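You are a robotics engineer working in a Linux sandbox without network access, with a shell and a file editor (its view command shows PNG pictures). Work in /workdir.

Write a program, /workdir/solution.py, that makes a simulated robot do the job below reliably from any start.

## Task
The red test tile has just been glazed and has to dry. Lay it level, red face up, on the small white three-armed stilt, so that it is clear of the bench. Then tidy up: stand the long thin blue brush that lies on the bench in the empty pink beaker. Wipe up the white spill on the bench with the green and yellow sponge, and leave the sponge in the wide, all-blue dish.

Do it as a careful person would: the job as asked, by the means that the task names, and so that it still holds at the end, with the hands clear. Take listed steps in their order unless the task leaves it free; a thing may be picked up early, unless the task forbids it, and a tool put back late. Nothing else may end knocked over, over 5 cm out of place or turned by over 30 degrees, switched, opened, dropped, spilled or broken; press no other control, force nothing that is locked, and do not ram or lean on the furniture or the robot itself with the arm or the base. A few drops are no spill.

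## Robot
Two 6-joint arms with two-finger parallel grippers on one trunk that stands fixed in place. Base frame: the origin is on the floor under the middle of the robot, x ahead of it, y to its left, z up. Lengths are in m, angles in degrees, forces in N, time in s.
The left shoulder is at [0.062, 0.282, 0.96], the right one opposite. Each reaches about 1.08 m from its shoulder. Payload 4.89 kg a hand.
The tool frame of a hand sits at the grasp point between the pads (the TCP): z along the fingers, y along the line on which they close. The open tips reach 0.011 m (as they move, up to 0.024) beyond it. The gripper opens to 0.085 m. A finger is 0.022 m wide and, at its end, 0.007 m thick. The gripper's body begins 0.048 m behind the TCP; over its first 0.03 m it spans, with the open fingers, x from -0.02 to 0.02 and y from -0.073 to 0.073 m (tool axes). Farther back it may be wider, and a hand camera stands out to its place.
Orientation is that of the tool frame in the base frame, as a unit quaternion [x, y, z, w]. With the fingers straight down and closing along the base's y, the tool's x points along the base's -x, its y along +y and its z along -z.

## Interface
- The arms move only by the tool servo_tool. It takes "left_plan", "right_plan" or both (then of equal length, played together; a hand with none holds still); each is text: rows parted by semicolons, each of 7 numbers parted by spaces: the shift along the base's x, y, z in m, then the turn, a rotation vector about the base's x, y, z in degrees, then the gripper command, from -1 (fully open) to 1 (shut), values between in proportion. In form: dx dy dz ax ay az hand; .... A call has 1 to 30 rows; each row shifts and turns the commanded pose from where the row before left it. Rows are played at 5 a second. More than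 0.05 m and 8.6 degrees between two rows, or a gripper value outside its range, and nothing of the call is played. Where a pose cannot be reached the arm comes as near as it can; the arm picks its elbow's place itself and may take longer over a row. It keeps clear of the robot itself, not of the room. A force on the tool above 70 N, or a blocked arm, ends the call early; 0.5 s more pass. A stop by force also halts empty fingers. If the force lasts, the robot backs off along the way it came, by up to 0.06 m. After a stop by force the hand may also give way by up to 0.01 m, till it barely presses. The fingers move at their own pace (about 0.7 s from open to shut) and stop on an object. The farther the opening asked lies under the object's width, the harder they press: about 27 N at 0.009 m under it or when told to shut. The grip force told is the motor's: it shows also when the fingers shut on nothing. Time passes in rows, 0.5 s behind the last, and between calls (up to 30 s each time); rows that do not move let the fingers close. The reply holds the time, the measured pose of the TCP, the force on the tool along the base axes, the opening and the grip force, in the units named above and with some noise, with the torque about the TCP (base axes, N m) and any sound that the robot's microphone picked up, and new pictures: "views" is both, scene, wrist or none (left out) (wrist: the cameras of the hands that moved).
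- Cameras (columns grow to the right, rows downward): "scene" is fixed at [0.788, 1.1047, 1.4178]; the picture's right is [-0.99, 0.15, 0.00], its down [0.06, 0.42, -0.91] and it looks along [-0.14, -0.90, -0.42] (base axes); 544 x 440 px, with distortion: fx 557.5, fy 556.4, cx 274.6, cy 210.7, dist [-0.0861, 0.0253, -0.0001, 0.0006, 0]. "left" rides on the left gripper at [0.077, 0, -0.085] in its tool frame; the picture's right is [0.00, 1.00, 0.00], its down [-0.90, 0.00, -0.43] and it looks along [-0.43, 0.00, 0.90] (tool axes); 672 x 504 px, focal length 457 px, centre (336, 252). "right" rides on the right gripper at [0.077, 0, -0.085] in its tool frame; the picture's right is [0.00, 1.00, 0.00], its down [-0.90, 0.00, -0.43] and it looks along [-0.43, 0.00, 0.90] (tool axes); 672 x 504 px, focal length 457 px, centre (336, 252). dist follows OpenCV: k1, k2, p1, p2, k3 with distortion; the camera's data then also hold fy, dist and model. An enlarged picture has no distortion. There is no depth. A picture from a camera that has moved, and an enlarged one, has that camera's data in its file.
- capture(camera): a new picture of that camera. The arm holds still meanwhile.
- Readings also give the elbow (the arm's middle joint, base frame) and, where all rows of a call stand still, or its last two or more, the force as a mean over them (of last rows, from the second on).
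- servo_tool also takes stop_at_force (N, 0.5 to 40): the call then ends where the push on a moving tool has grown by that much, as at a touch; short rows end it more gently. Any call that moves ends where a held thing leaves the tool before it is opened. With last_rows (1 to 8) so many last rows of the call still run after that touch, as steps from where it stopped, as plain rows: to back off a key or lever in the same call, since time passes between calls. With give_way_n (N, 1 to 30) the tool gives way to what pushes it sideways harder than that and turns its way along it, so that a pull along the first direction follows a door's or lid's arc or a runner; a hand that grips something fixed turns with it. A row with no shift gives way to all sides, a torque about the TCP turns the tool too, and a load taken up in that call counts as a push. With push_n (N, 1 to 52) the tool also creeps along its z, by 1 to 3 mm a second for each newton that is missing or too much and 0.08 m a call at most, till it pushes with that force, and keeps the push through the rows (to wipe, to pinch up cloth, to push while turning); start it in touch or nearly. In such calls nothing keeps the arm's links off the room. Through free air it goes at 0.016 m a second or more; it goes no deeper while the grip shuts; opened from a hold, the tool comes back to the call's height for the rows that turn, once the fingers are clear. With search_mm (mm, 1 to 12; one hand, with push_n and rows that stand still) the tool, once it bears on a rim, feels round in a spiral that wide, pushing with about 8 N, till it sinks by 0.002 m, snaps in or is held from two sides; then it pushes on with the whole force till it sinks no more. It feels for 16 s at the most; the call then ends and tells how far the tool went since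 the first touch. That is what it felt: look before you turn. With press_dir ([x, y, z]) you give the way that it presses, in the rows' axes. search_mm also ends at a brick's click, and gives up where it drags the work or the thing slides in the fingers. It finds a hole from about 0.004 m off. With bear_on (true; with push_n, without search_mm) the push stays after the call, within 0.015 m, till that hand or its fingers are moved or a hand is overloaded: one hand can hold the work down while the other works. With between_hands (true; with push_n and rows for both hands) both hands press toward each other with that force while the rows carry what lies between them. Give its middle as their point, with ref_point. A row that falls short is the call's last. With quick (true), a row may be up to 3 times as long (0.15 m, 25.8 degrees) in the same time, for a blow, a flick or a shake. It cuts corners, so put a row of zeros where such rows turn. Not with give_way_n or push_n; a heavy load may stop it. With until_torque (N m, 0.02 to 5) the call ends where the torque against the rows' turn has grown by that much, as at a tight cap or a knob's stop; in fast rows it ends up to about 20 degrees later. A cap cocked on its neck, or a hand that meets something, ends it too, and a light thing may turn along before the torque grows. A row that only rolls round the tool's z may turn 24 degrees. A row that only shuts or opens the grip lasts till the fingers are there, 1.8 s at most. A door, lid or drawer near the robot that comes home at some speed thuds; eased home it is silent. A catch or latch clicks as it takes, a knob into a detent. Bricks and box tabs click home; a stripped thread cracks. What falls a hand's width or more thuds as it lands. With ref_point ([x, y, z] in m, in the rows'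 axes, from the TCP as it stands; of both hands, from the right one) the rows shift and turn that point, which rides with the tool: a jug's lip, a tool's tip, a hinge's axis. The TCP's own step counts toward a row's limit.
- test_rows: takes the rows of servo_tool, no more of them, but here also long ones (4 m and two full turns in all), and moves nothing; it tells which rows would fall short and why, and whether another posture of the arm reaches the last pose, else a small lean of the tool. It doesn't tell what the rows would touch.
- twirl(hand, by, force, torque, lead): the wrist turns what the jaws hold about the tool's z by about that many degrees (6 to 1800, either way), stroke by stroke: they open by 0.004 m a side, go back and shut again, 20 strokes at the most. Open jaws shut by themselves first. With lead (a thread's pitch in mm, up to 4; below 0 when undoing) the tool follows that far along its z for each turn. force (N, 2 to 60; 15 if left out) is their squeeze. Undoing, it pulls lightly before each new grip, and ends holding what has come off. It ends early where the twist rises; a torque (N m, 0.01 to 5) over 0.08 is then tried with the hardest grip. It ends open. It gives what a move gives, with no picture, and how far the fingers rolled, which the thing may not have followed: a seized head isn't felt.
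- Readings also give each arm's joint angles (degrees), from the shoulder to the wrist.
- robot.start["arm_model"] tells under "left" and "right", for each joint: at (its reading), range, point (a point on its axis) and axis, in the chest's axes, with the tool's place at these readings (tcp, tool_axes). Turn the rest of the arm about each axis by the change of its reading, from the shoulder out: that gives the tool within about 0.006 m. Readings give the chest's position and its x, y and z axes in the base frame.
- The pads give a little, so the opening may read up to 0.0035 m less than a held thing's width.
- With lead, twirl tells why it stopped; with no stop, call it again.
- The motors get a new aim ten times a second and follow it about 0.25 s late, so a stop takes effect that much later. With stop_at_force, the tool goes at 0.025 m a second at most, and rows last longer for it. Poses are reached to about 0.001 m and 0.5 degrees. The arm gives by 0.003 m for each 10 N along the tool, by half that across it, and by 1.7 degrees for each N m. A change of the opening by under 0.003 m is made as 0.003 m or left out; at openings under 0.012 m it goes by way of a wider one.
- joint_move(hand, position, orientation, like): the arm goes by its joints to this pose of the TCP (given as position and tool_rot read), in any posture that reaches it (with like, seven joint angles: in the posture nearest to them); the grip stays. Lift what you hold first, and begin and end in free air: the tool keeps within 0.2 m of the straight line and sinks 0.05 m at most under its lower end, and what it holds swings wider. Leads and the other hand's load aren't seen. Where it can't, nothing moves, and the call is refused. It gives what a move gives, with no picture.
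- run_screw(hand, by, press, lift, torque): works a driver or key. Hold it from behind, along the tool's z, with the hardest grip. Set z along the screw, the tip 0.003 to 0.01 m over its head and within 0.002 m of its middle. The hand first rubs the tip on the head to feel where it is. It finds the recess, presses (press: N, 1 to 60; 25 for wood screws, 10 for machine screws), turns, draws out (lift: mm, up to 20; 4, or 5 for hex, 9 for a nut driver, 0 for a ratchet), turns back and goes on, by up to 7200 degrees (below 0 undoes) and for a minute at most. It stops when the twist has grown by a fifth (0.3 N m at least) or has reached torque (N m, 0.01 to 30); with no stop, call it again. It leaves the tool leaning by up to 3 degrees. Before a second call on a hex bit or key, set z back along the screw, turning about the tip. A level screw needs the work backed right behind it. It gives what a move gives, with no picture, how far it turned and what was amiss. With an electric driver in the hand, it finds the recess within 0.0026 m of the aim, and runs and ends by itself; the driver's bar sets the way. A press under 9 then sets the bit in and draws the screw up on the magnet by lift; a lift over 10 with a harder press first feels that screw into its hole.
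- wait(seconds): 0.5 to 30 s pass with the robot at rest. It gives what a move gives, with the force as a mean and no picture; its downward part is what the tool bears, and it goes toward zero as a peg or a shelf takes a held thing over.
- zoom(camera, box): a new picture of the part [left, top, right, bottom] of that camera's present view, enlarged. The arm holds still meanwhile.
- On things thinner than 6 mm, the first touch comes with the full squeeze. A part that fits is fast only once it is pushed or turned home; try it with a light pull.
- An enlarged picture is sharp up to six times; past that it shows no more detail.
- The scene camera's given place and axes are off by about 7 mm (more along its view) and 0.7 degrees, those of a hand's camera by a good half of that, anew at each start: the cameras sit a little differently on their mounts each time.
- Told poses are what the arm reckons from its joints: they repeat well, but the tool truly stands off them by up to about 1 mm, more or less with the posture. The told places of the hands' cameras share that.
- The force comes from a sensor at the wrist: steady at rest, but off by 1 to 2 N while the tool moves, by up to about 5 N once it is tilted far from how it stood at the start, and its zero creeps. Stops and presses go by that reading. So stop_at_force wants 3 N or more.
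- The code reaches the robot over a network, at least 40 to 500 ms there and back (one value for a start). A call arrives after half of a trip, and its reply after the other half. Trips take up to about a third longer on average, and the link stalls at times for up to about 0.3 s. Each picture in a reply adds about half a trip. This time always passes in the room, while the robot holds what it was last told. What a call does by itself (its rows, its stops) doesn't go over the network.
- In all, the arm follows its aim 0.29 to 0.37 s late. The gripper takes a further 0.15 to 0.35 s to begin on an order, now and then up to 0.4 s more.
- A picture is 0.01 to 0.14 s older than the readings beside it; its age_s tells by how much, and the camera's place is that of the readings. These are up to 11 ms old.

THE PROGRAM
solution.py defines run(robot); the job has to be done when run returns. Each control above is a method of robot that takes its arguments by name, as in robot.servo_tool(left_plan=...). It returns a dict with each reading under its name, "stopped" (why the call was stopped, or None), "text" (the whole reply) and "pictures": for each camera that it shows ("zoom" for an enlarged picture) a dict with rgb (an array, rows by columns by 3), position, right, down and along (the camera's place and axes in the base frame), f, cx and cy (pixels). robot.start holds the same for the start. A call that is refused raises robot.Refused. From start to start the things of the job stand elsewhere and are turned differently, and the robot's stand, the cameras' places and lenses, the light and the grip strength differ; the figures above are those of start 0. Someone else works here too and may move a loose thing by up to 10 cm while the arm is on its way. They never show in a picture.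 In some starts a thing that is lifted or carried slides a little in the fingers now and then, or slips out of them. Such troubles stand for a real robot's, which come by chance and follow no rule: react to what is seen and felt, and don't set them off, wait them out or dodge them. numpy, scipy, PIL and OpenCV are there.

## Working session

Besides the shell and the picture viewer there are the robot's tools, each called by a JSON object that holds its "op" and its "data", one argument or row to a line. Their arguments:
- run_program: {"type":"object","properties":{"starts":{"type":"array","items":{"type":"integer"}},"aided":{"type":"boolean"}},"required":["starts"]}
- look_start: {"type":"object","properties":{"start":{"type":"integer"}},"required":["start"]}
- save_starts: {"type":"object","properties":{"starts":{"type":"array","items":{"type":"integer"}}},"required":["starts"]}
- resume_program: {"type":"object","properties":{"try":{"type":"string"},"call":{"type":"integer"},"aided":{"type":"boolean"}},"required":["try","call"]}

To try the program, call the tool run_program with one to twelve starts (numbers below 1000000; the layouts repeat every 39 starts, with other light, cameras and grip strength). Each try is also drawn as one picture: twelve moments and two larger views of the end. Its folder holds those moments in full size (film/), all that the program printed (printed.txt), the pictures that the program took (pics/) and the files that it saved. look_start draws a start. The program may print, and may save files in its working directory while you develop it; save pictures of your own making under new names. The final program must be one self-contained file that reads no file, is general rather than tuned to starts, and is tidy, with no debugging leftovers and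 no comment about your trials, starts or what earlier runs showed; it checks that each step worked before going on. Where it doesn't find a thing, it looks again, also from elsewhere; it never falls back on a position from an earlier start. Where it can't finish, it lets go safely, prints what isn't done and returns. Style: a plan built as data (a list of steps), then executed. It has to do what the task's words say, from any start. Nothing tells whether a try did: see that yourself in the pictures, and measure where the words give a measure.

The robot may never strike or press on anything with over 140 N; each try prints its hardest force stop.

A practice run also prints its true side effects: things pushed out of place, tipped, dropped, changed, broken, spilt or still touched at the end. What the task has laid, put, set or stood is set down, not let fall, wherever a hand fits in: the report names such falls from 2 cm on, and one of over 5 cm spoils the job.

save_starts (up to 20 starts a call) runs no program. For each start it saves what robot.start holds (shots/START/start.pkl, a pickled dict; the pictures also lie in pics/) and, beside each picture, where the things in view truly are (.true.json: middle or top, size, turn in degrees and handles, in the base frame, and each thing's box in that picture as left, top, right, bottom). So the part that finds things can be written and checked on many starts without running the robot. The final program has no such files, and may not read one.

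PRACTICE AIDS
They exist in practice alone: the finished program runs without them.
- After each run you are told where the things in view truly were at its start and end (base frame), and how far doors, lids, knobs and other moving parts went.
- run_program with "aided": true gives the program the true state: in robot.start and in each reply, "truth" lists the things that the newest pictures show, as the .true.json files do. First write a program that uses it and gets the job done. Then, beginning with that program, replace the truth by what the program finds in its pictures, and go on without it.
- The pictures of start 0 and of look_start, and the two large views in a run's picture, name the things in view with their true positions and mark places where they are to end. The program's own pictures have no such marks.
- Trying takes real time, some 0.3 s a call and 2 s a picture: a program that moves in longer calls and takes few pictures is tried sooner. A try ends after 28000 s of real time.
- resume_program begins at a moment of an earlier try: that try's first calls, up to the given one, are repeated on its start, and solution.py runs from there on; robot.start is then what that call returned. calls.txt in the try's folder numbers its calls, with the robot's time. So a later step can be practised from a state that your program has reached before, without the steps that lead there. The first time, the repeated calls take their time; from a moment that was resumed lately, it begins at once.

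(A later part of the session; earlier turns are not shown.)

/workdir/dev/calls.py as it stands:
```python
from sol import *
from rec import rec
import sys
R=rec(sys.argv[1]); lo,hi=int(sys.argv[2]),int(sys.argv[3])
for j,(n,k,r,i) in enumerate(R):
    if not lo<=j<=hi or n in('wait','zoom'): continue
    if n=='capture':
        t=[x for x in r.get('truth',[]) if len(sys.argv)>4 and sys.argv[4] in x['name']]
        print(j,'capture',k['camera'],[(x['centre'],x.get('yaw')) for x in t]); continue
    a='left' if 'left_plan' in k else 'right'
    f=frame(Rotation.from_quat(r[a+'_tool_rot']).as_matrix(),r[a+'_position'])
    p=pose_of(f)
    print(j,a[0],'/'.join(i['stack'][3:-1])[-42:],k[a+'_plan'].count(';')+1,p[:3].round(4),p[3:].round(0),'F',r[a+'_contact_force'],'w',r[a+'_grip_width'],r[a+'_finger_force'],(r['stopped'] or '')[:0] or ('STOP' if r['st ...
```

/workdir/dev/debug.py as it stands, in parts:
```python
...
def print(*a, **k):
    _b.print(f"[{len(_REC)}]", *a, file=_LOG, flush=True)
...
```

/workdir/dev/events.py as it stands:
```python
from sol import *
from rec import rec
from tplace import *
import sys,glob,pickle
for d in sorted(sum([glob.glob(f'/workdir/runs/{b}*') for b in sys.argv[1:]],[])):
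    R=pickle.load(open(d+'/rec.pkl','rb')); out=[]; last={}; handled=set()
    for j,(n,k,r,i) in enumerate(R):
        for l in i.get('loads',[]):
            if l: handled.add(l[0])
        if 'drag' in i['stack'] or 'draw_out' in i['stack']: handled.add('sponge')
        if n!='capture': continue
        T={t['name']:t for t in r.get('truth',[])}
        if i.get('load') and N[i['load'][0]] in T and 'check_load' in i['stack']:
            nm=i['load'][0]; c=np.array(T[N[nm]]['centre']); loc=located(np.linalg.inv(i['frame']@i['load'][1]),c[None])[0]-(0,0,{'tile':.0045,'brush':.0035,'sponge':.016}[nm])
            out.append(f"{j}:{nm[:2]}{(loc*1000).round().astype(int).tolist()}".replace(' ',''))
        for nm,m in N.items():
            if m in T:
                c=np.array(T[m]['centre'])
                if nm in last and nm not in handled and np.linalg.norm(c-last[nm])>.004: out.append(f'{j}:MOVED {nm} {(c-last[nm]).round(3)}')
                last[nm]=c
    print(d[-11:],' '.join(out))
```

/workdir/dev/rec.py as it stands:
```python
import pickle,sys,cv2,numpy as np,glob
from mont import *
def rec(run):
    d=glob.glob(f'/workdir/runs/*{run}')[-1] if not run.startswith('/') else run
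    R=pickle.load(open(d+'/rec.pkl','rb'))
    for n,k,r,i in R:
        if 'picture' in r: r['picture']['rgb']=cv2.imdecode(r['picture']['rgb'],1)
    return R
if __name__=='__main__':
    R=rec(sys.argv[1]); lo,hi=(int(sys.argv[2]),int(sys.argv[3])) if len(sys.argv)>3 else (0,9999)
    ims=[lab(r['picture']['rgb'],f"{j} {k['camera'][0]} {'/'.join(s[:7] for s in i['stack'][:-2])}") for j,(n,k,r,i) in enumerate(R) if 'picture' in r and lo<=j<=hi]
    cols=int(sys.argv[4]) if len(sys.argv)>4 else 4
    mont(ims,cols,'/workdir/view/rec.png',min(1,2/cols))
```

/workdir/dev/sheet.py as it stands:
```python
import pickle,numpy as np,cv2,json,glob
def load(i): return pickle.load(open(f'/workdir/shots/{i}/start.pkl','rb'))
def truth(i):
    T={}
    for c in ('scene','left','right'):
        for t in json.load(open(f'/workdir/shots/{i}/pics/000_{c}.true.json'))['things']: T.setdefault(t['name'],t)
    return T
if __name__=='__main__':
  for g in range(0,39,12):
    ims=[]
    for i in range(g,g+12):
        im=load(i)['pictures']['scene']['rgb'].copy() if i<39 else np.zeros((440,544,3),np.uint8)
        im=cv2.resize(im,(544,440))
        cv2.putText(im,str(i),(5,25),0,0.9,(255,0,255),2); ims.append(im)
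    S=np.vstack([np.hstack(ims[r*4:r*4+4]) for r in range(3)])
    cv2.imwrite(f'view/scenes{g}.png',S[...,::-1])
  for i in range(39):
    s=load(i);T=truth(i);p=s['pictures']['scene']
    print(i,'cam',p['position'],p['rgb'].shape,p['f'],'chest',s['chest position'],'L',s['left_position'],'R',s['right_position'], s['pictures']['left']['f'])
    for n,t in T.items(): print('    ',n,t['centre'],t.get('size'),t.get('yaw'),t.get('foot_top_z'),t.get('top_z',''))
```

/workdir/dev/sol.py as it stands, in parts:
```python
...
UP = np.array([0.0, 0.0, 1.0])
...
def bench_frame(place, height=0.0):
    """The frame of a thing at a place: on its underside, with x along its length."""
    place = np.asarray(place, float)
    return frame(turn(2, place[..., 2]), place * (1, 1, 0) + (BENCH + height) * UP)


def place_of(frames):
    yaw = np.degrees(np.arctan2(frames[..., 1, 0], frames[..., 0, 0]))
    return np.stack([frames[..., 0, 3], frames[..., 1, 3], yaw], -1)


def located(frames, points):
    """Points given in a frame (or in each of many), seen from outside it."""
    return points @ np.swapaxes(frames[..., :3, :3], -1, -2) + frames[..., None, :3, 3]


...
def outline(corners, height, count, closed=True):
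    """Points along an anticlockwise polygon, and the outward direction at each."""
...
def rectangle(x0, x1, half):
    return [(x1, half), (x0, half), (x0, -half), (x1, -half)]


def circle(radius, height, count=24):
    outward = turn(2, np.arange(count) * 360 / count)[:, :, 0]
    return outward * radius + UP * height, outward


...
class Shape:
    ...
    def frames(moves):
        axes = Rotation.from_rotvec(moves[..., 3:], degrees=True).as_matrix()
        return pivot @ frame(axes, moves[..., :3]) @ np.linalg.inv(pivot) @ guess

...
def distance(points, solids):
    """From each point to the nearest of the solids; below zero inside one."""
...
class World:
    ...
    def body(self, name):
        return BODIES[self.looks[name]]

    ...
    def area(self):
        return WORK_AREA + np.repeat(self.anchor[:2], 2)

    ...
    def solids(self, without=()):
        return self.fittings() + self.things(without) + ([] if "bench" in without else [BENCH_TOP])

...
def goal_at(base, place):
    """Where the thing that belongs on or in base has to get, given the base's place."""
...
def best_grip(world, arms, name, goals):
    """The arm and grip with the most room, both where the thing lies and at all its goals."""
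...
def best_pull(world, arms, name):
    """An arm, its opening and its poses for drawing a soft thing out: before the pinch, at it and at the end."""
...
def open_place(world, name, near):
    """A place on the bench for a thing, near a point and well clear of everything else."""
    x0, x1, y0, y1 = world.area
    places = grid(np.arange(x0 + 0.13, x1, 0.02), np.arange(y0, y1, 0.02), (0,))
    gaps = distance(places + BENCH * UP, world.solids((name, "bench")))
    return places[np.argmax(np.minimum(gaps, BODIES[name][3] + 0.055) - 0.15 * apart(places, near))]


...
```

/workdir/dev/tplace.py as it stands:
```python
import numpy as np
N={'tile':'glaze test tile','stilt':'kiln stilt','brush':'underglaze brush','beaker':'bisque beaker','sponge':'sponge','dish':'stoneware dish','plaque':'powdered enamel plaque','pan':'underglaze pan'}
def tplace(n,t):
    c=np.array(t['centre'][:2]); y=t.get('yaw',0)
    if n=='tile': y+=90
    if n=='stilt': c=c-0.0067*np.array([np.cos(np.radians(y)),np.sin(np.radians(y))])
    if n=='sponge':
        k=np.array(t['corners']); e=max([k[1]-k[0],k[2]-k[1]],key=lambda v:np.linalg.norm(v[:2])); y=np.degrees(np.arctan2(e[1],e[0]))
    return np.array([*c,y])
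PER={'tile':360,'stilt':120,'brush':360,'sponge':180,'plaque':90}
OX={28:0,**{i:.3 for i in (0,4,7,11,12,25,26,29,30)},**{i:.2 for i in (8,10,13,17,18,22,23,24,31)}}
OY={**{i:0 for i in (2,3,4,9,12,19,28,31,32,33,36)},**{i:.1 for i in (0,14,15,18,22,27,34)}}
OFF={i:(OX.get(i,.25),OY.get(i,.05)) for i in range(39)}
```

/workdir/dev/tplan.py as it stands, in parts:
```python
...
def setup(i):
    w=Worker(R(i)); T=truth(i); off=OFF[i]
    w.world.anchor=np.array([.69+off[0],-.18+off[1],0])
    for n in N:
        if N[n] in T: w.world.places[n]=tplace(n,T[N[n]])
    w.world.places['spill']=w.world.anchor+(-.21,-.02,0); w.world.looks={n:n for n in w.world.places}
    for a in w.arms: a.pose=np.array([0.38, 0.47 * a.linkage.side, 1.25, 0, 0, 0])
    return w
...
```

```bash
cd /workdir/dev; cat > tmc.py <<'E'
from tplan import *
import pickle
def foot(W,n):
    b=W.body(n); 
    if b[5]>0: return located(bench_frame(W.places[n]),circle(b[5],.005)[0])
    return located(bench_frame(W.places[n]),outline(rectangle(-b[3],b[3],b[4]),.005,12)[0])
def displaced(i,n,seed):
    rg=np.random.default_rng([i,seed,len(n),ord(n[1])])
    for _ in range(200):
        w=setup(i); W=w.world; a=rg.uniform(0,360)
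        W.places[n]=W.places[n]+rg.uniform(.05,.1)*np.array([np.cos(np.radians(a)),np.sin(np.radians(a)),0])+(0,0,rg.uniform(-15,15))
        f=foot(W,n)
        if n=='beaker': f=np.vstack([f,f+.09*UP])
        if distance(f,W.solids((n,'bench'))).min()>.006 and f[:,0].min()>W.area[0]+.03: return w
def step(w,n,bases):
    W=w.world
    G=[goal_at(b,W.places[b]) for b in bases]
    c=best_grip(W,w.arms,n,G)
    if c: return 'ok'
    goal=goal_at("bench", open_place(W,n,(0.6,W.places[bases[-1]][1]/3))); c=best_grip(W,w.arms,n,[goal])
    if c:
        W.places[n]=place_of(goal.frames[0]); return 'relay' if any(best_grip(W,w.arms,n,G) for _ in [0]) else 'BASE'
    if n=='sponge':
        try: a,o,e,p,end=best_pull(W,w.arms,n)
        except Trouble: return 'NOPULL'
        W.places[n]=W.places[n]+(*(end-p)[:2],0); return 'pull' if best_grip(W,w.arms,n,G) else 'pull?'
    return 'NONE'
STEPS=(('tile',['stilt']),('brush',['beaker']),('sponge',['spill','dish']))
if __name__=='__main__':
  for seed in range(int(sys.argv[1]),int(sys.argv[2])):
    for i in range(39):
        for m in sys.argv[3:]:
            w=displaced(i,m,seed)
            if w is None: continue
            W=w.world; res=[]
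            for n,bases in STEPS:
                if m in (n,*bases) or m=='beaker' and n!='sponge' or n=='brush' and m=='stilt': res.append(n+':'+step(w,n,bases))
                W.places[n]=W.places[bases[-1]]
                if n=='brush': W.looks['brush']='brush standing'
            print(i,m,seed,*res,flush=True)
E
cp sol.py /tmp/sol_mc.py; (OMP_NUM_THREADS=1 nohup python tmc.py 0 4 tile stilt brush beaker dish sponge > /tmp/mc0.txt 2>&1 &) ; sleep 45; cat /tmp/mc0.txt
```

```text
0 tile 0 tile:ok
0 stilt 0 tile:ok brush:ok
0 brush 0 brush:ok
0 beaker 0 tile:ok brush:ok
0 dish 0 sponge:pull
0 sponge 0 sponge:relay
1 tile 0 tile:ok
1 stilt 0 tile:ok brush:ok
1 brush 0 brush:ok
1 beaker 0 tile:ok brush:ok
1 dish 0 sponge:relay
1 sponge 0 sponge:ok
2 tile 0 tile:ok
2 stilt 0 tile:ok brush:ok
2 brush 0 brush:ok
2 beaker 0 tile:ok brush:ok
2 dish 0 sponge:ok
2 sponge 0 sponge:ok
3 tile 0 tile:ok
3 stilt 0 tile:ok brush:ok
3 brush 0 brush:ok
3 beaker 0 tile:ok brush:ok
3 dish 0 sponge:ok
3 sponge 0 sponge:relay
4 tile 0 tile:ok
4 stilt 0 tile:ok brush:ok
4 brush 0 brush:ok
4 beaker 0 tile:ok brush:ok
4 dish 0 sponge:ok
4 sponge 0 sponge:ok
5 tile 0 tile:ok
5 stilt 0 tile:ok brush:ok
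5 brush 0 brush:ok
5 beaker 0 tile:ok brush:ok
5 dish 0 sponge:ok
5 sponge 0 sponge:ok
6 tile 0 tile:ok
6 stilt 0 tile:ok brush:ok
6 brush 0 brush:ok
6 beaker 0 tile:ok brush:ok
6 dish 0 sponge:pull
6 sponge 0 sponge:pull
7 tile 0 tile:ok
7 stilt 0 tile:ok brush:ok
7 brush 0 brush:ok
7 beaker 0 tile:ok brush:ok
7 dish 0 sponge:pull
```

{"op": "run_program", "data": {
  "starts": [253,272,274,275,276,278,281,284,287,288,290,293],
  "aided": true
}}

```text
start 253: the program ran to its end; ended at 353 s after 224 calls; force stops 0; side effects: none; picture: runs/020_start253/film.png
truly, at the start (base frame, m): glaze test tile middle [0.844, -0.068, 0.884], turned -43.0 degrees; kiln stilt middle [0.625, 0.063, 0.884], turned -120.0 degrees; underglaze brush middle [0.921, 0.219, 0.884], turned -162.0 degrees; bisque beaker middle [0.694, 0.349, 0.932], turned 19.0 degrees; sponge middle [1.038, -0.044, 0.896]; stoneware dish middle [0.98, -0.326, 0.895], turned -176.0 degrees; underglaze pan middle [0.735, -0.38, 0.89], turned -90.0 degrees
truly, at the end (base frame, m): glaze test tile middle [0.631, 0.07, 0.892], turned -45.0 degrees; kiln stilt middle [0.625, 0.063, 0.884], turned -120.0 degrees; underglaze brush middle [0.681, 0.325, 0.974], turned -105.0 degrees; bisque beaker middle [0.694, 0.349, 0.932], turned 19.0 degrees; sponge middle [0.984, -0.324, 0.907]; stoneware dish middle [0.98, -0.326, 0.895], turned -176.0 degrees; clay slug middle [0.63, -0.55, 0.902], turned -90.0 degrees
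truly, parts that move: clay extruder ram slides from 0 (shut) to 75 (open) mm: -0 at the start, -0 to -0 on the way, -0 at the end; clay extruder lever turns from 0 (shut) to 70 (open) degrees: -0 at the start, -0 to -0 on the way, -0 at the end; clay bench stamps drawer slides from 0 (shut) to 317 (open) mm: 0 at the start, 0 to 0 on the way, 0 at the end; tile press lever turns from 0 (shut) to 70 (open) degrees: -0 at the start, -0 to -0 on the way, -0 at the end; tile press ram slides from 0 (shut) to 60 (open) mm: -0 at the start, -0 to -0 on the way, -0 at the end; pug mill lid turns from 0 (shut) to 100 (open) degrees: -0 at the start, -0 to -0 on the way, -0 at the end; clay bench cloths drawer slides from 0 (shut) to 317 (open) mm: 0 at the start, 0 to 0 on the way, 0 at the end; banding wheel top turns from 0 (shut) to 360 (open) degrees: -0 at the start, -0 to -0 on the way, -0 at the end

start 272: the program ran to its end; ended at 397 s after 288 calls; force stops 0; side effects: none; picture: runs/020_start272/film.png
truly, at the start (base frame, m): glaze test tile middle [0.588, 0.078, 0.884], turned 142.0 degrees; kiln stilt middle [0.749, 0.192, 0.884], turned -125.0 degrees; underglaze brush middle [0.867, 0.34, 0.884], turned -124.0 degrees; bisque beaker middle [0.736, 0.325, 0.932], turned -24.0 degrees; sponge middle [0.973, 0.008, 0.896]; stoneware dish middle [0.85, -0.455, 0.895], turned 180.0 degrees
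truly, at the end (base frame, m): glaze test tile middle [0.754, 0.197, 0.892], turned 135.0 degrees; kiln stilt middle [0.749, 0.192, 0.884], turned -125.0 degrees; underglaze brush middle [0.726, 0.3, 0.973], turned -107.0 degrees; bisque beaker middle [0.736, 0.325, 0.932], turned -24.0 degrees; sponge middle [0.849, -0.455, 0.907]; stoneware dish middle [0.85, -0.455, 0.895], turned 180.0 degrees; clay slug middle [0.63, -0.5, 0.902], turned -90.0 degrees
truly, parts that move: clay extruder ram slides from 0 (shut) to 75 (open) mm: -0 at the start, -0 to -0 on the way, -0 at the end; clay extruder lever turns from 0 (shut) to 70 (open) degrees: -0 at the start, -0 to -0 on the way, -0 at the end; clay bench stamps drawer slides from 0 (shut) to 317 (open) mm: 0 at the start, 0 to 0 on the way, 0 at the end; tile press lever turns from 0 (shut) to 70 (open) degrees: -0 at the start, -0 to -0 on the way, -0 at the end; tile press ram slides from 0 (shut) to 60 (open) mm: -0 at the start, -0 to -0 on the way, -0 at the end; pug mill lid turns from 0 (shut) to 100 (open) degrees: -0 at the start, -0 to -0 on the way, -0 at the end; banding wheel top turns from 0 (shut) to 360 (open) degrees: -0 at the start, -0 to -0 on the way, -0 at the end; clay bench cloths drawer slides from 0 (shut) to 317 (open) mm: 0 at the start, 0 to 0 on the way, 0 at the end

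start 274: the program ran to its end; ended at 358 s after 205 calls; force stops 0; side effects: none; picture: runs/020_start274/film.png
truly, at the start (base frame, m): glaze test tile middle [0.654, 0.121, 0.884], turned 99.0 degrees; kiln stilt middle [0.636, -0.028, 0.884], turned 3.0 degrees; underglaze brush middle [0.802, 0.257, 0.884], turned 137.0 degrees; bisque beaker middle [0.724, 0.517, 0.932], turned -25.0 degrees; sponge middle [0.907, -0.007, 0.896]; stoneware dish middle [0.853, -0.442, 0.895], turned 115.0 degrees; powdered enamel plaque middle [0.683, 0.23, 0.882], turned -80.0 degrees
truly, at the end (base frame, m): glaze test tile middle [0.63, -0.027, 0.892], turned 120.0 degrees; kiln stilt middle [0.637, -0.028, 0.884], turned 3.0 degrees; underglaze brush middle [0.735, 0.54, 0.973], turned 64.0 degrees; bisque beaker middle [0.724, 0.517, 0.932], turned -25.0 degrees; sponge middle [0.855, -0.441, 0.907]; stoneware dish middle [0.853, -0.442, 0.895], turned 115.0 degrees; clay slug middle [0.63, -0.5, 0.902], turned -90.0 degrees
truly, parts that move: clay extruder ram slides from 0 (shut) to 75 (open) mm: -0 at the start, -0 to -0 on the way, -0 at the end; clay extruder lever turns from 0 (shut) to 70 (open) degrees: -0 at the start, -0 to -0 on the way, -0 at the end; clay bench stamps drawer slides from 0 (shut) to 317 (open) mm: 0 at the start, 0 to 0 on the way, 0 at the end; tile press lever turns from 0 (shut) to 70 (open) degrees: -0 at the start, -0 to -0 on the way, -0 at the end; tile press ram slides from 0 (shut) to 60 (open) mm: -0 at the start, -0 to -0 on the way, -0 at the end; pug mill lid turns from 0 (shut) to 100 (open) degrees: -0 at the start, -0 to -0 on the way, -0 at the end; banding wheel top turns from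 0 (shut) to 360 (open) degrees: -0 at the start, -0 to -0 on the way, -0 at the end; pug mill power switch turns from 0 (shut) to 50 (open) degrees: -0 at the start, -0 to -0 on the way, -0 at the end

start 275: the program ran to its end; ended at 392 s after 228 calls; force stops 0; side effects: none; picture: runs/020_start275/film.png
truly, at the start (base frame, m): glaze test tile middle [0.887, 0.057, 0.884], turned -149.0 degrees; kiln stilt middle [0.897, -0.064, 0.884], turned 64.0 degrees; underglaze brush middle [0.865, 0.2, 0.884], turned -141.0 degrees; bisque beaker middle [0.683, 0.444, 0.932], turned 134.0 degrees; sponge middle [0.717, -0.026, 0.896]; stoneware dish middle [0.863, -0.42, 0.896], turned -90.0 degrees
truly, at the end (base frame, m): glaze test tile middle [0.891, -0.072, 0.892], turned -119.0 degrees; underglaze brush middle [0.683, 0.417, 0.974], turned -104.0 degrees; bisque beaker middle [0.683, 0.444, 0.932], turned 134.0 degrees; sponge middle [0.862, -0.42, 0.908]; stoneware dish middle [0.863, -0.42, 0.896], turned -90.0 degrees; clay slug middle [0.63, -0.55, 0.902], turned -90.0 degrees
truly, parts that move: clay extruder ram slides from 0 (shut) to 75 (open) mm: -0 at the start, -0 to -0 on the way, -0 at the end; clay extruder lever turns from 0 (shut) to 70 (open) degrees: -0 at the start, -0 to -0 on the way, -0 at the end; clay bench stamps drawer slides from 0 (shut) to 317 (open) mm: 0 at the start, 0 to 0 on the way, 0 at the end; tile press lever turns from 0 (shut) to 70 (open) degrees: -0 at the start, -0 to -0 on the way, -0 at the end; tile press ram slides from 0 (shut) to 60 (open) mm: -0 at the start, -0 to -0 on the way, -0 at the end; banding wheel top turns from 0 (shut) to 360 (open) degrees: -0 at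 the start, -0 to -0 on the way, -0 at the end

start 276: the program ran to its end; ended at 288 s after 170 calls; force stops 0; side effects: none; picture: runs/020_start276/film.png
truly, at the start (base frame, m): glaze test tile middle [0.645, -0.042, 0.884], turned -82.0 degrees; kiln stilt middle [0.818, -0.004, 0.884], turned -77.0 degrees; underglaze brush middle [0.755, 0.117, 0.884], turned -81.0 degrees; bisque beaker middle [0.616, 0.478, 0.932], turned -90.0 degrees; sponge middle [0.876, 0.155, 0.896]; stoneware dish middle [0.845, -0.433, 0.895], turned 43.0 degrees
truly, at the end (base frame, m): glaze test tile middle [0.817, 0.002, 0.892], turned -15.0 degrees; underglaze brush middle [0.6, 0.498, 0.974], turned 122.0 degrees; bisque beaker middle [0.616, 0.478, 0.932], turned -90.0 degrees; sponge middle [0.847, -0.432, 0.907]; stoneware dish middle [0.845, -0.433, 0.895], turned 43.0 degrees; clay slug middle [0.63, -0.55, 0.902], turned -90.0 degrees
truly, parts that move: clay extruder ram slides from 0 (shut) to 75 (open) mm: -0 at the start, -0 to -0 on the way, -0 at the end; clay extruder lever turns from 0 (shut) to 70 (open) degrees: -0 at the start, -0 to -0 on the way, -0 at the end; clay bench stamps drawer slides from 0 (shut) to 317 (open) mm: 0 at the start, 0 to 0 on the way, 0 at the end; tile press lever turns from 0 (shut) to 70 (open) degrees: -0 at the start, -0 to -0 on the way, -0 at the end; tile press ram slides from 0 (shut) to 60 (open) mm: -0 at the start, -0 to -0 on the way, -0 at the end; pug mill lid turns from 0 (shut) to 100 (open) degrees: -0 at the start, -0 to -0 on the way, -0 at the end; clay bench cloths drawer slides from 0 (shut) to 317 (open) mm: 0 at the start, 0 to 0 on the way, 0 at the end; banding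 wheel top turns from 0 (shut) to 360 (open) degrees: -0 at the start, -0 to -0 on the way, -0 at the end

start 278: the program ran to its end; ended at 336 s after 183 calls; force stops 0; side effects: none; picture: runs/020_start278/film.png
truly, at the start (base frame, m): glaze test tile middle [0.68, 0.113, 0.884], turned -11.0 degrees; kiln stilt middle [0.59, -0.017, 0.884], turned 48.0 degrees; underglaze brush middle [0.791, 0.334, 0.884], turned -14.0 degrees; bisque beaker middle [0.654, 0.443, 0.932], turned 113.0 degrees; sponge middle [0.806, 0.184, 0.896]; stoneware dish middle [0.86, -0.264, 0.895], turned -90.0 degrees
truly, at the end (base frame, m): glaze test tile middle [0.586, -0.023, 0.892], turned -30.0 degrees; kiln stilt middle [0.59, -0.016, 0.884], turned 48.0 degrees; underglaze brush middle [0.664, 0.419, 0.973], turned -71.0 degrees; bisque beaker middle [0.654, 0.443, 0.932], turned 113.0 degrees; sponge middle [0.859, -0.266, 0.907]; stoneware dish middle [0.86, -0.264, 0.895], turned -90.0 degrees; clay slug middle [0.63, -0.5, 0.902], turned -90.0 degrees
truly, parts that move: clay extruder ram slides from 0 (shut) to 75 (open) mm: -0 at the start, -0 to -0 on the way, -0 at the end; clay extruder lever turns from 0 (shut) to 70 (open) degrees: -0 at the start, -0 to -0 on the way, -0 at the end; clay bench stamps drawer slides from 0 (shut) to 317 (open) mm: 0 at the start, 0 to 0 on the way, 0 at the end; tile press lever turns from 0 (shut) to 70 (open) degrees: -0 at the start, -0 to -0 on the way, -0 at the end; tile press ram slides from 0 (shut) to 60 (open) mm: -0 at the start, -0 to -0 on the way, -0 at the end; banding wheel top turns from 0 (shut) to 360 (open) degrees: -0 at the start, -0 to -0 on the way, -0 at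 the end; clay bench sponges drawer slides from 0 (shut) to 317 (open) mm: 0 at the start, 0 to 0 on the way, 0 at the end; clay bench cloths drawer slides from 0 (shut) to 317 (open) mm: 0 at the start, 0 to 0 on the way, 0 at the end

start 281: the program ran to its end; ended at 317 s after 193 calls; force stops 0; side effects: none; picture: runs/020_start281/film.png
truly, at the start (base frame, m): glaze test tile middle [0.602, 0.046, 0.884], turned 5.0 degrees; kiln stilt middle [0.834, 0.123, 0.884], turned 55.0 degrees; underglaze brush middle [0.802, 0.258, 0.884], turned -54.0 degrees; bisque beaker middle [0.721, 0.419, 0.932], turned -137.0 degrees; sponge middle [0.833, 0.001, 0.896]; stoneware dish middle [0.802, -0.442, 0.895], turned -160.0 degrees; powdered enamel plaque middle [0.623, 0.23, 0.882], turned -80.0 degrees; underglaze pan middle [0.653, -0.33, 0.89], turned -90.0 degrees
truly, at the end (base frame, m): glaze test tile middle [0.829, 0.117, 0.892], turned 90.0 degrees; kiln stilt middle [0.834, 0.123, 0.884], turned 55.0 degrees; underglaze brush middle [0.724, 0.394, 0.974], turned -87.0 degrees; bisque beaker middle [0.721, 0.419, 0.932], turned -137.0 degrees; sponge middle [0.801, -0.443, 0.907]; stoneware dish middle [0.802, -0.442, 0.895], turned -160.0 degrees; clay slug middle [0.58, -0.5, 0.902], turned -90.0 degrees
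truly, parts that move: clay extruder ram slides from 0 (shut) to 75 (open) mm: -0 at the start, -0 to -0 on the way, -0 at the end; clay extruder lever turns from 0 (shut) to 70 (open) degrees: -0 at the start, -0 to -0 on the way, -0 at the end; tile press lever turns from 0 (shut) to 70 (open) degrees: -0 at the start, -0 to -0 on the way, -0 at the end; clay bench stamps drawer slides from 0 (shut) to 317 (open) mm: 0 at the start, 0 to 0 on the way, 0 at the end; tile press ram slides from 0 (shut) to 60 (open) mm: -0 at the start, -0 to -0 on the way, -0 at the end; pug mill lid turns from 0 (shut) to 100 (open) degrees: -0 at the start, -0 to -0 on the way, -0 at the end; banding wheel top turns from 0 (shut) to 360 (open) degrees: -0 at the start, -0 to -0 on the way, -0 at the end; clay bench sponges drawer slides from 0 (shut) to 317 (open) mm: 0 at the start, 0 to 0 on the way, 0 at the end

start 284: the program ran to its end; ended at 278 s after 180 calls; force stops 0; side effects: none; picture: runs/020_start284/film.png
truly, at the start (base frame, m): glaze test tile middle [0.749, 0.097, 0.884], turned -97.0 degrees; kiln stilt middle [0.918, 0.079, 0.884], turned -80.0 degrees; underglaze brush middle [0.832, 0.192, 0.884], turned 94.0 degrees; bisque beaker middle [0.672, 0.514, 0.932], turned -61.0 degrees; sponge middle [0.728, -0.014, 0.896]; stoneware dish middle [0.994, -0.282, 0.895], turned 166.0 degrees
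truly, at the end (base frame, m): glaze test tile middle [0.918, 0.085, 0.892], turned -30.0 degrees; kiln stilt middle [0.918, 0.079, 0.884], turned -80.0 degrees; underglaze brush middle [0.694, 0.527, 0.972], turned 30.0 degrees; bisque beaker middle [0.672, 0.514, 0.932], turned -61.0 degrees; sponge middle [0.996, -0.282, 0.907]; stoneware dish middle [0.994, -0.282, 0.895], turned 166.0 degrees
truly, parts that move: clay extruder ram slides from 0 (shut) to 75 (open) mm: -0 at the start, -0 to -0 on the way, -0 at the end; clay bench stamps drawer slides from 0 (shut) to 317 (open) mm: 0 at the start, 0 to 0 on the way, 0 at the end; clay extruder lever turns from 0 (shut) to 70 (open) degrees: -0 at the start, -0 to -0 on the way, -0 at the end; tile press lever turns from 0 (shut) to 70 (open) degrees: -0 at the start, -0 to -0 on the way, -0 at the end; tile press ram slides from 0 (shut) to 60 (open) mm: -0 at the start, -0 to -0 on the way, -0 at the end; banding wheel top turns from 0 (shut) to 360 (open) degrees: -0 at the start, -0 to -0 on the way, -0 at the end; pug mill lid turns from 0 (shut) to 100 (open) degrees: -0 at the start, -0 to -0 on the way, -0 at the end

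start 287: the program ran to its end; ended at 353 s after 220 calls; force stops 0; side effects: none; picture: runs/020_start287/film.png
truly, at the start (base frame, m): glaze test tile middle [0.593, 0.235, 0.884], turned 90.0 degrees; kiln stilt middle [0.658, -0.002, 0.884], turned 103.0 degrees; underglaze brush middle [0.78, 0.221, 0.884], turned -57.0 degrees; bisque beaker middle [0.733, 0.478, 0.932], turned -26.0 degrees; sponge middle [0.982, 0.056, 0.896]; stoneware dish middle [0.984, -0.232, 0.895], turned -11.0 degrees; powdered enamel plaque middle [0.665, 0.28, 0.882], turned -80.0 degrees
truly, at the end (base frame, m): glaze test tile middle [0.66, -0.009, 0.892], turned 105.0 degrees; kiln stilt middle [0.658, -0.002, 0.884], turned 103.0 degrees; underglaze brush middle [0.735, 0.453, 0.974], turned -90.0 degrees; bisque beaker middle [0.733, 0.478, 0.932], turned -26.0 degrees; sponge middle [0.986, -0.231, 0.907]; stoneware dish middle [0.984, -0.232, 0.895], turned -11.0 degrees; clay slug middle [0.63, -0.45, 0.902], turned -90.0 degrees
truly, parts that move: clay extruder ram slides from 0 (shut) to 75 (open) mm: -0 at the start, -0 to -0 on the way, -0 at the end; clay extruder lever turns from 0 (shut) to 70 (open) degrees: -0 at the start, -0 to -0 on the way, -0 at the end; clay bench stamps drawer slides from 0 (shut) to 317 (open) mm: 0 at the start, 0 to 0 on the way, 0 at the end; tile press lever turns from 0 (shut) to 70 (open) degrees: -0 at the start, -0 to -0 on the way, -0 at the end; tile press ram slides from 0 (shut) to 60 (open) mm: -0 at the start, -0 to -0 on the way, -0 at the end; pug mill lid turns from 0 (shut) to 100 (open) degrees: -0 at the start, -0 to -0 on the way, -0 at the end; banding wheel top turns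 from 0 (shut) to 360 (open) degrees: -0 at the start, -0 to -0 on the way, -0 at the end; clay bench cloths drawer slides from 0 (shut) to 317 (open) mm: 0 at the start, 0 to 0 on the way, 0 at the end

start 288: the program ran to its end; ended at 310 s after 210 calls; force stops 0; side effects: none; picture: runs/020_start288/film.png
truly, at the start (base frame, m): glaze test tile middle [0.792, 0.125, 0.884], turned -100.0 degrees; kiln stilt middle [0.586, 0.06, 0.884], turned -173.0 degrees; underglaze brush middle [0.831, 0.299, 0.884], turned 86.0 degrees; bisque beaker middle [0.605, 0.46, 0.932], turned -94.0 degrees; sponge middle [0.695, 0.132, 0.896]; stoneware dish middle [0.842, -0.364, 0.895], turned 142.0 degrees; powdered enamel plaque middle [0.663, 0.28, 0.882], turned -80.0 degrees
truly, at the end (base frame, m): glaze test tile middle [0.593, 0.06, 0.892], turned -106.0 degrees; underglaze brush middle [0.586, 0.479, 0.974], turned 121.0 degrees; bisque beaker middle [0.605, 0.46, 0.932], turned -94.0 degrees; sponge middle [0.843, -0.364, 0.907]; stoneware dish middle [0.842, -0.364, 0.895], turned 142.0 degrees; clay slug middle [0.63, -0.45, 0.902], turned -90.0 degrees
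truly, parts that move: clay extruder ram slides from 0 (shut) to 75 (open) mm: -0 at the start, -0 to -0 on the way, -0 at the end; clay extruder lever turns from 0 (shut) to 70 (open) degrees: -0 at the start, -0 to -0 on the way, -0 at the end; clay bench stamps drawer slides from 0 (shut) to 317 (open) mm: 0 at the start, 0 to 0 on the way, 0 at the end; tile press lever turns from 0 (shut) to 70 (open) degrees: -0 at the start, -0 to -0 on the way, -0 at the end; tile press ram slides from 0 (shut) to 60 (open) mm: -0 at the start, -0 to -0 on the way, -0 at the end; banding wheel top turns from 0 (shut) to 360 (open) degrees: -0 at the start, -0 to -0 on the way, -0 at the end; clay bench tests drawer slides from 0 (shut) to 317 (open) mm: 0 at the start, 0 to 0 on the way, 0 at the end; clay bench cloths drawer slides from 0 (shut) to 317 (open) mm: 0 at the start, 0 to 0 on the way, 0 at the end

start 290: the program ran to its end; ended at 331 s after 193 calls; force stops 0; side effects: none; picture: runs/020_start290/film.png
truly, at the start (base frame, m): glaze test tile middle [0.756, -0.033, 0.884], turned 159.0 degrees; kiln stilt middle [0.597, -0.003, 0.884], turned 136.0 degrees; underglaze brush middle [0.834, 0.17, 0.884], turned -99.0 degrees; bisque beaker middle [0.625, 0.427, 0.932], turned 159.0 degrees; sponge middle [0.68, 0.12, 0.896]; stoneware dish middle [0.811, -0.462, 0.895], turned -88.0 degrees
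truly, at the end (base frame, m): glaze test tile middle [0.603, -0.008, 0.892], turned 150.0 degrees; underglaze brush middle [0.616, 0.402, 0.972], turned -106.0 degrees; bisque beaker middle [0.625, 0.427, 0.932], turned 159.0 degrees; sponge middle [0.81, -0.461, 0.908]; stoneware dish middle [0.811, -0.462, 0.895], turned -88.0 degrees; clay slug middle [0.58, -0.5, 0.902], turned -90.0 degrees
truly, parts that move: clay extruder ram slides from 0 (shut) to 75 (open) mm: -0 at the start, -0 to -0 on the way, -0 at the end; clay extruder lever turns from 0 (shut) to 70 (open) degrees: -0 at the start, -0 to -0 on the way, -0 at the end; tile press lever turns from 0 (shut) to 70 (open) degrees: -0 at the start, -0 to -0 on the way, -0 at the end; clay bench stamps drawer slides from 0 (shut) to 317 (open) mm: 0 at the start, 0 to 0 on the way, 0 at the end; tile press ram slides from 0 (shut) to 60 (open) mm: -0 at the start, -0 to -0 on the way, -0 at the end; pug mill lid turns from 0 (shut) to 100 (open) degrees: -0 at the start, -0 to -0 on the way, -0 at the end; banding wheel top turns from 0 (shut) to 360 (open) degrees: -0 at the start, -0 to -0 on the way, -0 at the end; pug mill power switch turns from 0 (shut) to 50 (open) degrees: -0 at the start, -0 to -0 on the way, -0 at the end

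start 293: the program ran to its end; ended at 338 s after 204 calls; force stops 0; side effects: none; picture: runs/020_start293/film.png
truly, at the start (base frame, m): glaze test tile middle [0.682, 0.029, 0.884], turned 10.0 degrees; kiln stilt middle [0.633, 0.295, 0.884], turned 10.0 degrees; underglaze brush middle [0.796, 0.144, 0.884], turned -3.0 degrees; bisque beaker middle [0.735, 0.417, 0.932], turned -167.0 degrees; sponge middle [0.882, 0.03, 0.896]; stoneware dish middle [0.835, -0.308, 0.895], turned -2.0 degrees
truly, at the end (base frame, m): glaze test tile middle [0.626, 0.296, 0.892], turned 120.0 degrees; kiln stilt middle [0.633, 0.295, 0.884], turned 10.0 degrees; underglaze brush middle [0.758, 0.407, 0.973], turned -29.0 degrees; bisque beaker middle [0.735, 0.417, 0.932], turned -167.0 degrees; sponge middle [0.837, -0.31, 0.907]; stoneware dish middle [0.835, -0.308, 0.895], turned -2.0 degrees; clay slug middle [0.63, -0.5, 0.902], turned -90.0 degrees
truly, parts that move: clay extruder ram slides from 0 (shut) to 75 (open) mm: -0 at the start, -0 to -0 on the way, -0 at the end; clay extruder lever turns from 0 (shut) to 70 (open) degrees: -0 at the start, -0 to -0 on the way, -0 at the end; clay bench stamps drawer slides from 0 (shut) to 317 (open) mm: 0 at the start, 0 to 0 on the way, 0 at the end; tile press lever turns from 0 (shut) to 70 (open) degrees: -0 at the start, -0 to -0 on the way, -0 at the end; tile press ram slides from 0 (shut) to 60 (open) mm: -0 at the start, -0 to -0 on the way, -0 at the end; pug mill lid turns from 0 (shut) to 100 (open) degrees: -0 at the start, -0 to -0 on the way, -0 at the end; banding wheel top turns from 0 (shut) to 360 (open) degrees: -0 at the start, -0 to -0 on the way, -0 at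 the end; clay bench sponges drawer slides from 0 (shut) to 317 (open) mm: 0 at the start, 0 to 0 on the way, 0 at the end
```

```bash
cd /workdir/dev; for r in ../runs/020*; do echo "${r: -3} $(grep sight $r/log.txt | awk '{printf "%s ", $3}')"; grep -v "sight\|locate\|felt\|load\|lower\|stain\|wipe\|blue\|in dish\|level" $r/log.txt | cut -c1-170; done; python events.py 020 | sed 's/[0-9]*:[a-z][a-z]\[[-0-9,]*\] *//g'; wc -l /tmp/mc0.txt; pgrep -f tmc.py; grep -v "^[0-9]* [a-z]* [0-9]*\( [a-z]*:\(ok\|relay\|pull\)\)*$" /tmp/mc0.txt
```

```text
253 0.67 0.68 0.68 0.67 0.67 0.67 0.66 0.66 0.66 0.66 0.54 
[146] Trouble: there is no free way for the arm.
[224] calls 224 pics 42 real 1239 cpu 29 clock [353.1]
272 0.54 0.57 0.55 0.53 0.52 0.56 0.55 0.55 0.55 0.53 0.53 0.54 0.53 0.54 0.56 0.54 0.5 0.51 0.49 0.54 0.53 0.55 0.54 0.52 0.55 0.58 0.55 0.54 0.53 0.54 0.53 0.54 0.53 0.54 0.53 0.54 0.54 0.54 0.53 0.53 0.51 0.36 
[86] Trouble: the left hand did not get to its pose (stopped in row 5 (left hand): the held thing left the tool; the commanded pose is now the measured one).
[288] calls 288 pics 45 real 1314 cpu 33 clock [397.3]
274 0.71 0.65 0.68 0.71 0.69 0.58 
[205] calls 205 pics 42 real 1189 cpu 23 clock [358.2]
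275 0.74 0.64 0.73 0.76 0.76 0.73 0.73 
[65] STOPPED stopped in row 6 (left hand): the held thing left the tool; the commanded pose is now the measured one ['carry_out', 'attempt', 'put', 'hold', 'pick', 'move'
[65] Trouble: the left hand did not get to its pose (stopped in row 6 (left hand): the held thing left the tool; the commanded pose is now the measured one).
[89] STOPPED stopped in row 3 (left hand): the held thing left the tool; the commanded pose is now the measured one ['carry_out', 'attempt', 'put', 'view_from_near', 'vie
[89] Trouble: the left hand did not get to its pose (stopped in row 3 (left hand): the held thing left the tool; the commanded pose is now the measured one).
[228] calls 228 pics 45 real 1181 cpu 28 clock [392.2]
276 0.6 0.59 0.46 
[170] calls 170 pics 36 real 1063 cpu 22 clock [288.4]
278 0.6 0.57 0.58 0.58 0.61 0.6 0.6 0.63 0.59 0.55 
[183] calls 183 pics 36 real 1156 cpu 24 clock [335.7]
281 0.67 0.67 0.66 0.66 0.67 0.66 0.66 0.65 0.64 0.41 0.66 0.66 0.65 0.46 
[193] calls 193 pics 38 real 1151 cpu 24 clock [316.7]
284 0.65 0.63 0.63 0.63 0.63 0.64 0.63 0.66 0.6 
[180] calls 180 pics 37 real 1106 cpu 23 clock [277.6]
287 0.7 0.7 0.67 0.68 0.68 0.68 0.7 0.7 0.7 0.7 0.69 0.69 0.68 0.54 
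[220] calls 220 pics 42 real 1360 cpu 24 clock [353.1]
288 0.72 0.75 0.74 0.74 0.73 0.75 0.74 0.74 0.72 0.73 0.68 0.65 0.68 0.41 
[98] STOPPED stopped in row 3 (left hand): the held thing left the tool; the commanded pose is now the measured one ['carry_out', 'attempt', 'put', 'view_from_near', 'vie
[98] Trouble: the left hand did not get to its pose (stopped in row 3 (left hand): the held thing left the tool; the commanded pose is now the measured one).
[210] calls 210 pics 40 real 987 cpu 24 clock [309.7]
290 0.67 0.64 0.67 0.68 0.68 0.69 0.68 0.69 0.68 0.66 0.69 0.26 
[193] calls 193 pics 38 real 1176 cpu 24 clock [331.3]
293 0.61 0.64 0.64 0.64 0.63 0.64 0.63 0.63 0.65 0.65 0.64 0.64 0.65 0.64 0.63 0.63 0.66 0.66 0.48 0.21 
[204] calls 204 pics 39 real 1202 cpu 24 clock [338.2]
20_start253 
20_start272 
20_start274 
20_start275 51:MOVED tile [-0.078  0.014  0.   ] 
20_start276 
20_start278 
20_start281 49:MOVED tile [-0.007 -0.051  0.   ] 
20_start284 
20_start287 
20_start288 
20_start290 51:MOVED tile [0.05  0.012 0.   ] 
20_start293 51:MOVED tile [-0.073  0.039  0.   ] 
931 /tmp/mc0.txt
7 sponge 0 sponge:NOPULL
29 stilt 0 tile:NONE brush:ok
37 sponge 0 sponge:NOPULL
38 beaker 0 tile:ok brush:NONE
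19 sponge 1 sponge:NOPULL
28 sponge 1 sponge:NOPULL
19 sponge 2 sponge:NOPULL
37 sponge 2 sponge:NOPULL
7 sponge 3 sponge:NOPULL
19 sponge 3 sponge:NOPULL
37 sponge 3 sponge:NOPULL
```

```bash
cd /workdir/dev; for r in ../runs/020*; do echo "${r: -3} $(grep sight $r/log.txt | tail -n +2 | cut -d' ' -f3- | tr -d '[]' | awk '{d=sqrt($2*$2+$3*$3); if(d>0.004) printf "%s:%.3f ", $1,d}')"; done; python calls.py 020_start253 128 160 sponge; grep -v sight ../runs/020_start253/log.txt | sed -n 18,36p | cut -c1-150
```

```text
253 
272 0.36:0.014 
274 
275 
276 
278 0.6:0.004 
281 
284 
287 
288 
290 0.26:0.004 
293 0.21:0.131 
128 l lower/set_opening 3 [0.6894 0.3353 1.0217] [ 76. -70.   0.] F [3.0, -2.2, 0.5] w 0.0292 0.0 
129 l lower/move/glide 12 [0.7226 0.4623 1.0678] [ 76. -70.   0.] F [2.7, -3.4, 0.3] w 0.0292 0.2 
130 l lower/set_opening 3 [0.7222 0.4627 1.0677] [ 76. -70.   0.] F [2.8, -2.8, 0.0] w 0.0848 0.2 
131 l look_at/view_of/travel/go/move/glide 2 [0.7226 0.463  1.1181] [ 76. -70.   0.] F [2.8, -2.8, 0.4] w 0.0848 0.1 
132 l look_at/view_of/travel/go/move/glide 10 [0.7351 0.4161 1.136 ] [ 60. -10.  -0.] F [0.2, -0.2, -0.3] w 0.0848 0.1 
134 capture left [([1.038, -0.044, 0.896], None)]
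135 l ee_stain/view_of/travel/park/go/move/glide 10 [0.3799 0.4704 1.2498] [-0. -0.  0.] F [0.4, -0.6, -1.0] w 0.0848 0.0 
136 r see_stain/view_of/travel/go/move/glide 12 [ 0.7463 -0.2489  1.0618] [-60. -10.  -1.] F [-0.6, -0.4, 0.4] w 0.0852 0.0 
138 capture right [([1.038, -0.044, 0.896], None)]
139 r check/look_at/view_of/travel/go/move/glide 14 [ 0.9484 -0.3443  1.0506] [-150.  -25.    0.] F [0.2, 0.9, -0.6] w 0.0852 0.1 
141 capture right [([1.038, -0.044, 0.896], None)]
142 r check/look_at/view_of/travel/go/move/glide 6 [ 0.8711 -0.2852  1.1311] [-118.  -18.   -1.] F [0.0, -0.3, -0.4] w 0.0852 0.0 
143 r check/look_at/view_of/travel/go/move/glide 6 [ 0.8923 -0.1274  1.1799] [-150.  -25.   -0.] F [-0.8, 0.5, -0.5] w 0.0852 0.0 
145 capture right [([1.038, -0.044, 0.896], None)]
148 r check/look_at/view_of/travel/go/move/glide 4 [ 0.8667 -0.1718  1.1818] [-135.  -32.    7.] F [0.8, 1.2, -0.2] w 0.0852 0.1 
149 r check/look_at/view_of/travel/go/move/glide 6 [ 0.9534 -0.3437  1.0502] [-150.  -25.    0.] F [-0.2, 1.7, -0.4] w 0.0852 0.1 
151 capture right [([1.038, -0.044, 0.896], None)]
152 r check/look_at/view_of/travel/go/move/glide 6 [ 0.8772 -0.283   1.1312] [-118.  -18.   -1.] F [0.1, 0.1, -0.2] w 0.0852 0.0 
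153 r check/look_at/view_of/travel/go/move/glide 6 [ 0.8977 -0.1257  1.1795] [-150.  -25.   -0.] F [-0.5, 0.4, -0.5] w 0.0852 0.1 
155 capture right [([1.038, -0.044, 0.896], None)]
156 r iew_from_near/view_of/travel/go/move/glide 9 [ 0.7912 -0.1298  1.1111] [-105.  -15.   11.] F [0.1, 0.7, 0.0] w 0.0852 0.1 
157 r iew_from_near/view_of/travel/go/move/glide 18 [ 0.9608 -0.0613  1.0455] [-20.  30.  18.] F [0.0, 0.9, -1.6] w 0.0852 0.0 
159 capture right [([1.038, -0.044, 0.896], None)]
160 r hold/bring_closer/draw_out/set_opening 3 [ 0.9606 -0.0613  1.0456] [-20.  30.  18.] F [-0.1, 0.8, -1.3] w 0.07 0.0 
[135] blue 164
[139] stain 1420 0 4404 1 1.0
[142] locate dish 1 [0.0058 0.0005 0.    ]
[146] locate sponge 1 [0.006 0.002 0.   ]
[146] Trouble: there is no free way for the arm.
[152] locate dish 1 [0. 0. 0.]
[156] locate sponge 1 [-0.002   0.0011  0.    ]
[160] locate sponge 1 [-0.0044 -0.0021  0.25  ]
[173] locate sponge 1 [0.0028 0.0025 1.75  ]
[176] locate sponge 1 [ 0.001 -0.001 -0.5  ]
[180] locate sponge 1 [2.e-04 0.e+00 5.e-01]
[187] load sponge 0.0416 5.5 [0.14] [0.4] 0.38 [2.8 4.8 4.1]
[191] load sponge 0.0416 5.6 [0.13] [0.4] 0.37 [ 4.   1.1 12.6]
[192] wipe 0.0016 9
[207] stain 0 0 4404 2 1.0
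[211] locate dish 1 [0.001 0.001 0.   ]
[214] load sponge 0.0416 5.6 [0.06] [0.4] 0.38 [ 6.  -0.2 16.9]
[217] lower sponge False False -0.0015
[223] locate sponge 1 [ 0.0015 -0.0018 -0.5   ]
```

```bash
cd /workdir/dev; grep -h "lower\|level\|blue\|in dish\|stain\|wipe" ../runs/020*/log.txt | cut -d' ' -f2- | sort | awk '{printf "%s | ", $0} END {print ""}' | cut -c1-4000
```

```text
STOPPED stopped in row 5 (left hand): the held thing left the tool; the commanded pose is now the measured one ['carry_out', 'attempt', 'put', 'lower', 'travel', 'go', 'move', 'glide', 'play'] | blue 158 | blue 163 | blue 164 | blue 172 | blue 172 | blue 174 | blue 181 | blue 188 | blue 200 | blue 212 | blue 221 | blue 237 | in dish 0.0014577379737110503 | in dish 0.002429405847413504 | in dish 0.002485131142681671 | in dish 0.0028982109072989344 | in dish 0.0032015621187164705 | in dish 0.003779151748658467 | in dish 0.00381106943481041 | in dish 0.004242640687119289 | in dish 0.004562071897723418 | in dish 0.005303300858899347 | in dish 0.005366908842096701 | in dish 0.005852349955359699 | level 0.75 0.0098 0.0016 2.3 | level 0.85 0.005 0.0029 1.5 | level 0.85 0.0055 0.0021 0.7 | level 0.85 0.006 0.0022 1.1 | level 0.85 0.0085 0.0016 2.5 | level 0.85 0.0095 0.0017 1.9 | level 0.88 0.0044 0.0034 1.2 | level 0.88 0.0058 0.0021 0.6 | level 0.89 0.0049 0.0012 1.7 | level 0.89 0.007 0.001 0.2 | level 0.89 0.008 0.001 1.7 | level 0.9 0.0079 0.0021 0.6 | lower brush False False -0.0029 | lower brush False False -0.0031 | lower brush False False -0.0033 | lower brush False False -0.0034 | lower brush False False -0.0036 | lower brush False False -0.0039 | lower brush False False -0.004 | lower brush False False -0.0042 | lower brush False False -0.0043 | lower brush False False -0.0047 | lower brush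 False False -0.0047 | lower brush False True -0.0018 | lower sponge False False -0.0015 | lower sponge False True -0.0002 | lower sponge False True -0.0004 | lower sponge False True -0.001 | lower sponge False True -0.001 | lower sponge False True -0.001 | lower sponge False True -0.0012 | lower sponge False True -0.0013 | lower sponge False True 0.0001 | lower sponge False True 0.0003 | lower sponge False True 0.0003 | lower sponge False True 0.0003 | lower sponge False True 0.0029 | lower sponge False True 0.0037 | lower tile False True -0.0001 | lower tile False True -0.0001 | lower tile False True 0.0 | lower tile False True 0.0 | lower tile False True 0.0001 | lower tile False True 0.0001 | lower tile False True 0.0002 | lower tile False True 0.0002 | lower tile False True 0.0003 | lower tile False True 0.0003 | lower tile False True 0.0045 | lower tile False True 0.0068 | stain 0 0 4404 2 1.0 | stain 0 0 4404 2 1.0 | stain 0 0 4404 2 1.0 | stain 0 0 4404 2 1.0 | stain 0 0 4404 2 1.0 | stain 0 0 4404 2 1.0 | stain 0 0 4404 2 1.0 | stain 0 2 4404 2 1.0 | stain 0 22 4404 2 1.0 | stain 0 29 4404 2 1.0 | stain 0 45 4404 3 0.92121005 | stain 0 49 4404 2 0.89054066 | stain 1394 0 4404 1 0.89054066 | stain 1398 0 4404 1 0.92121005 | stain 1401 0 4404 1 1.0 | stain 1409 0 4404 1 1.0 | stain 1419 0 4404 1 1.0 | stain 1420 0 4404 1 1.0 | stain 1420 0 4404 1 1.0 | stain 1423 0 4404 1 1.0 | stain 1428 0 4404 1 1.0 | stain 1462 0 4404 1 1.0 | stain 1475 0 4404 1 1.0 | stain 1480 0 4404 1 1.0 | wipe 0.0005 9 | wipe 0.0006 9 | wipe 0.0006 9 | wipe 0.0008 9 | wipe 0.001 9 | wipe 0.0013 9 | wipe 0.0013 9 | wipe 0.0014 9 | wipe 0.0016 9 | wipe 0.0016 9 | wipe 0.0016 9 | wipe 0.0019 9 | 
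```

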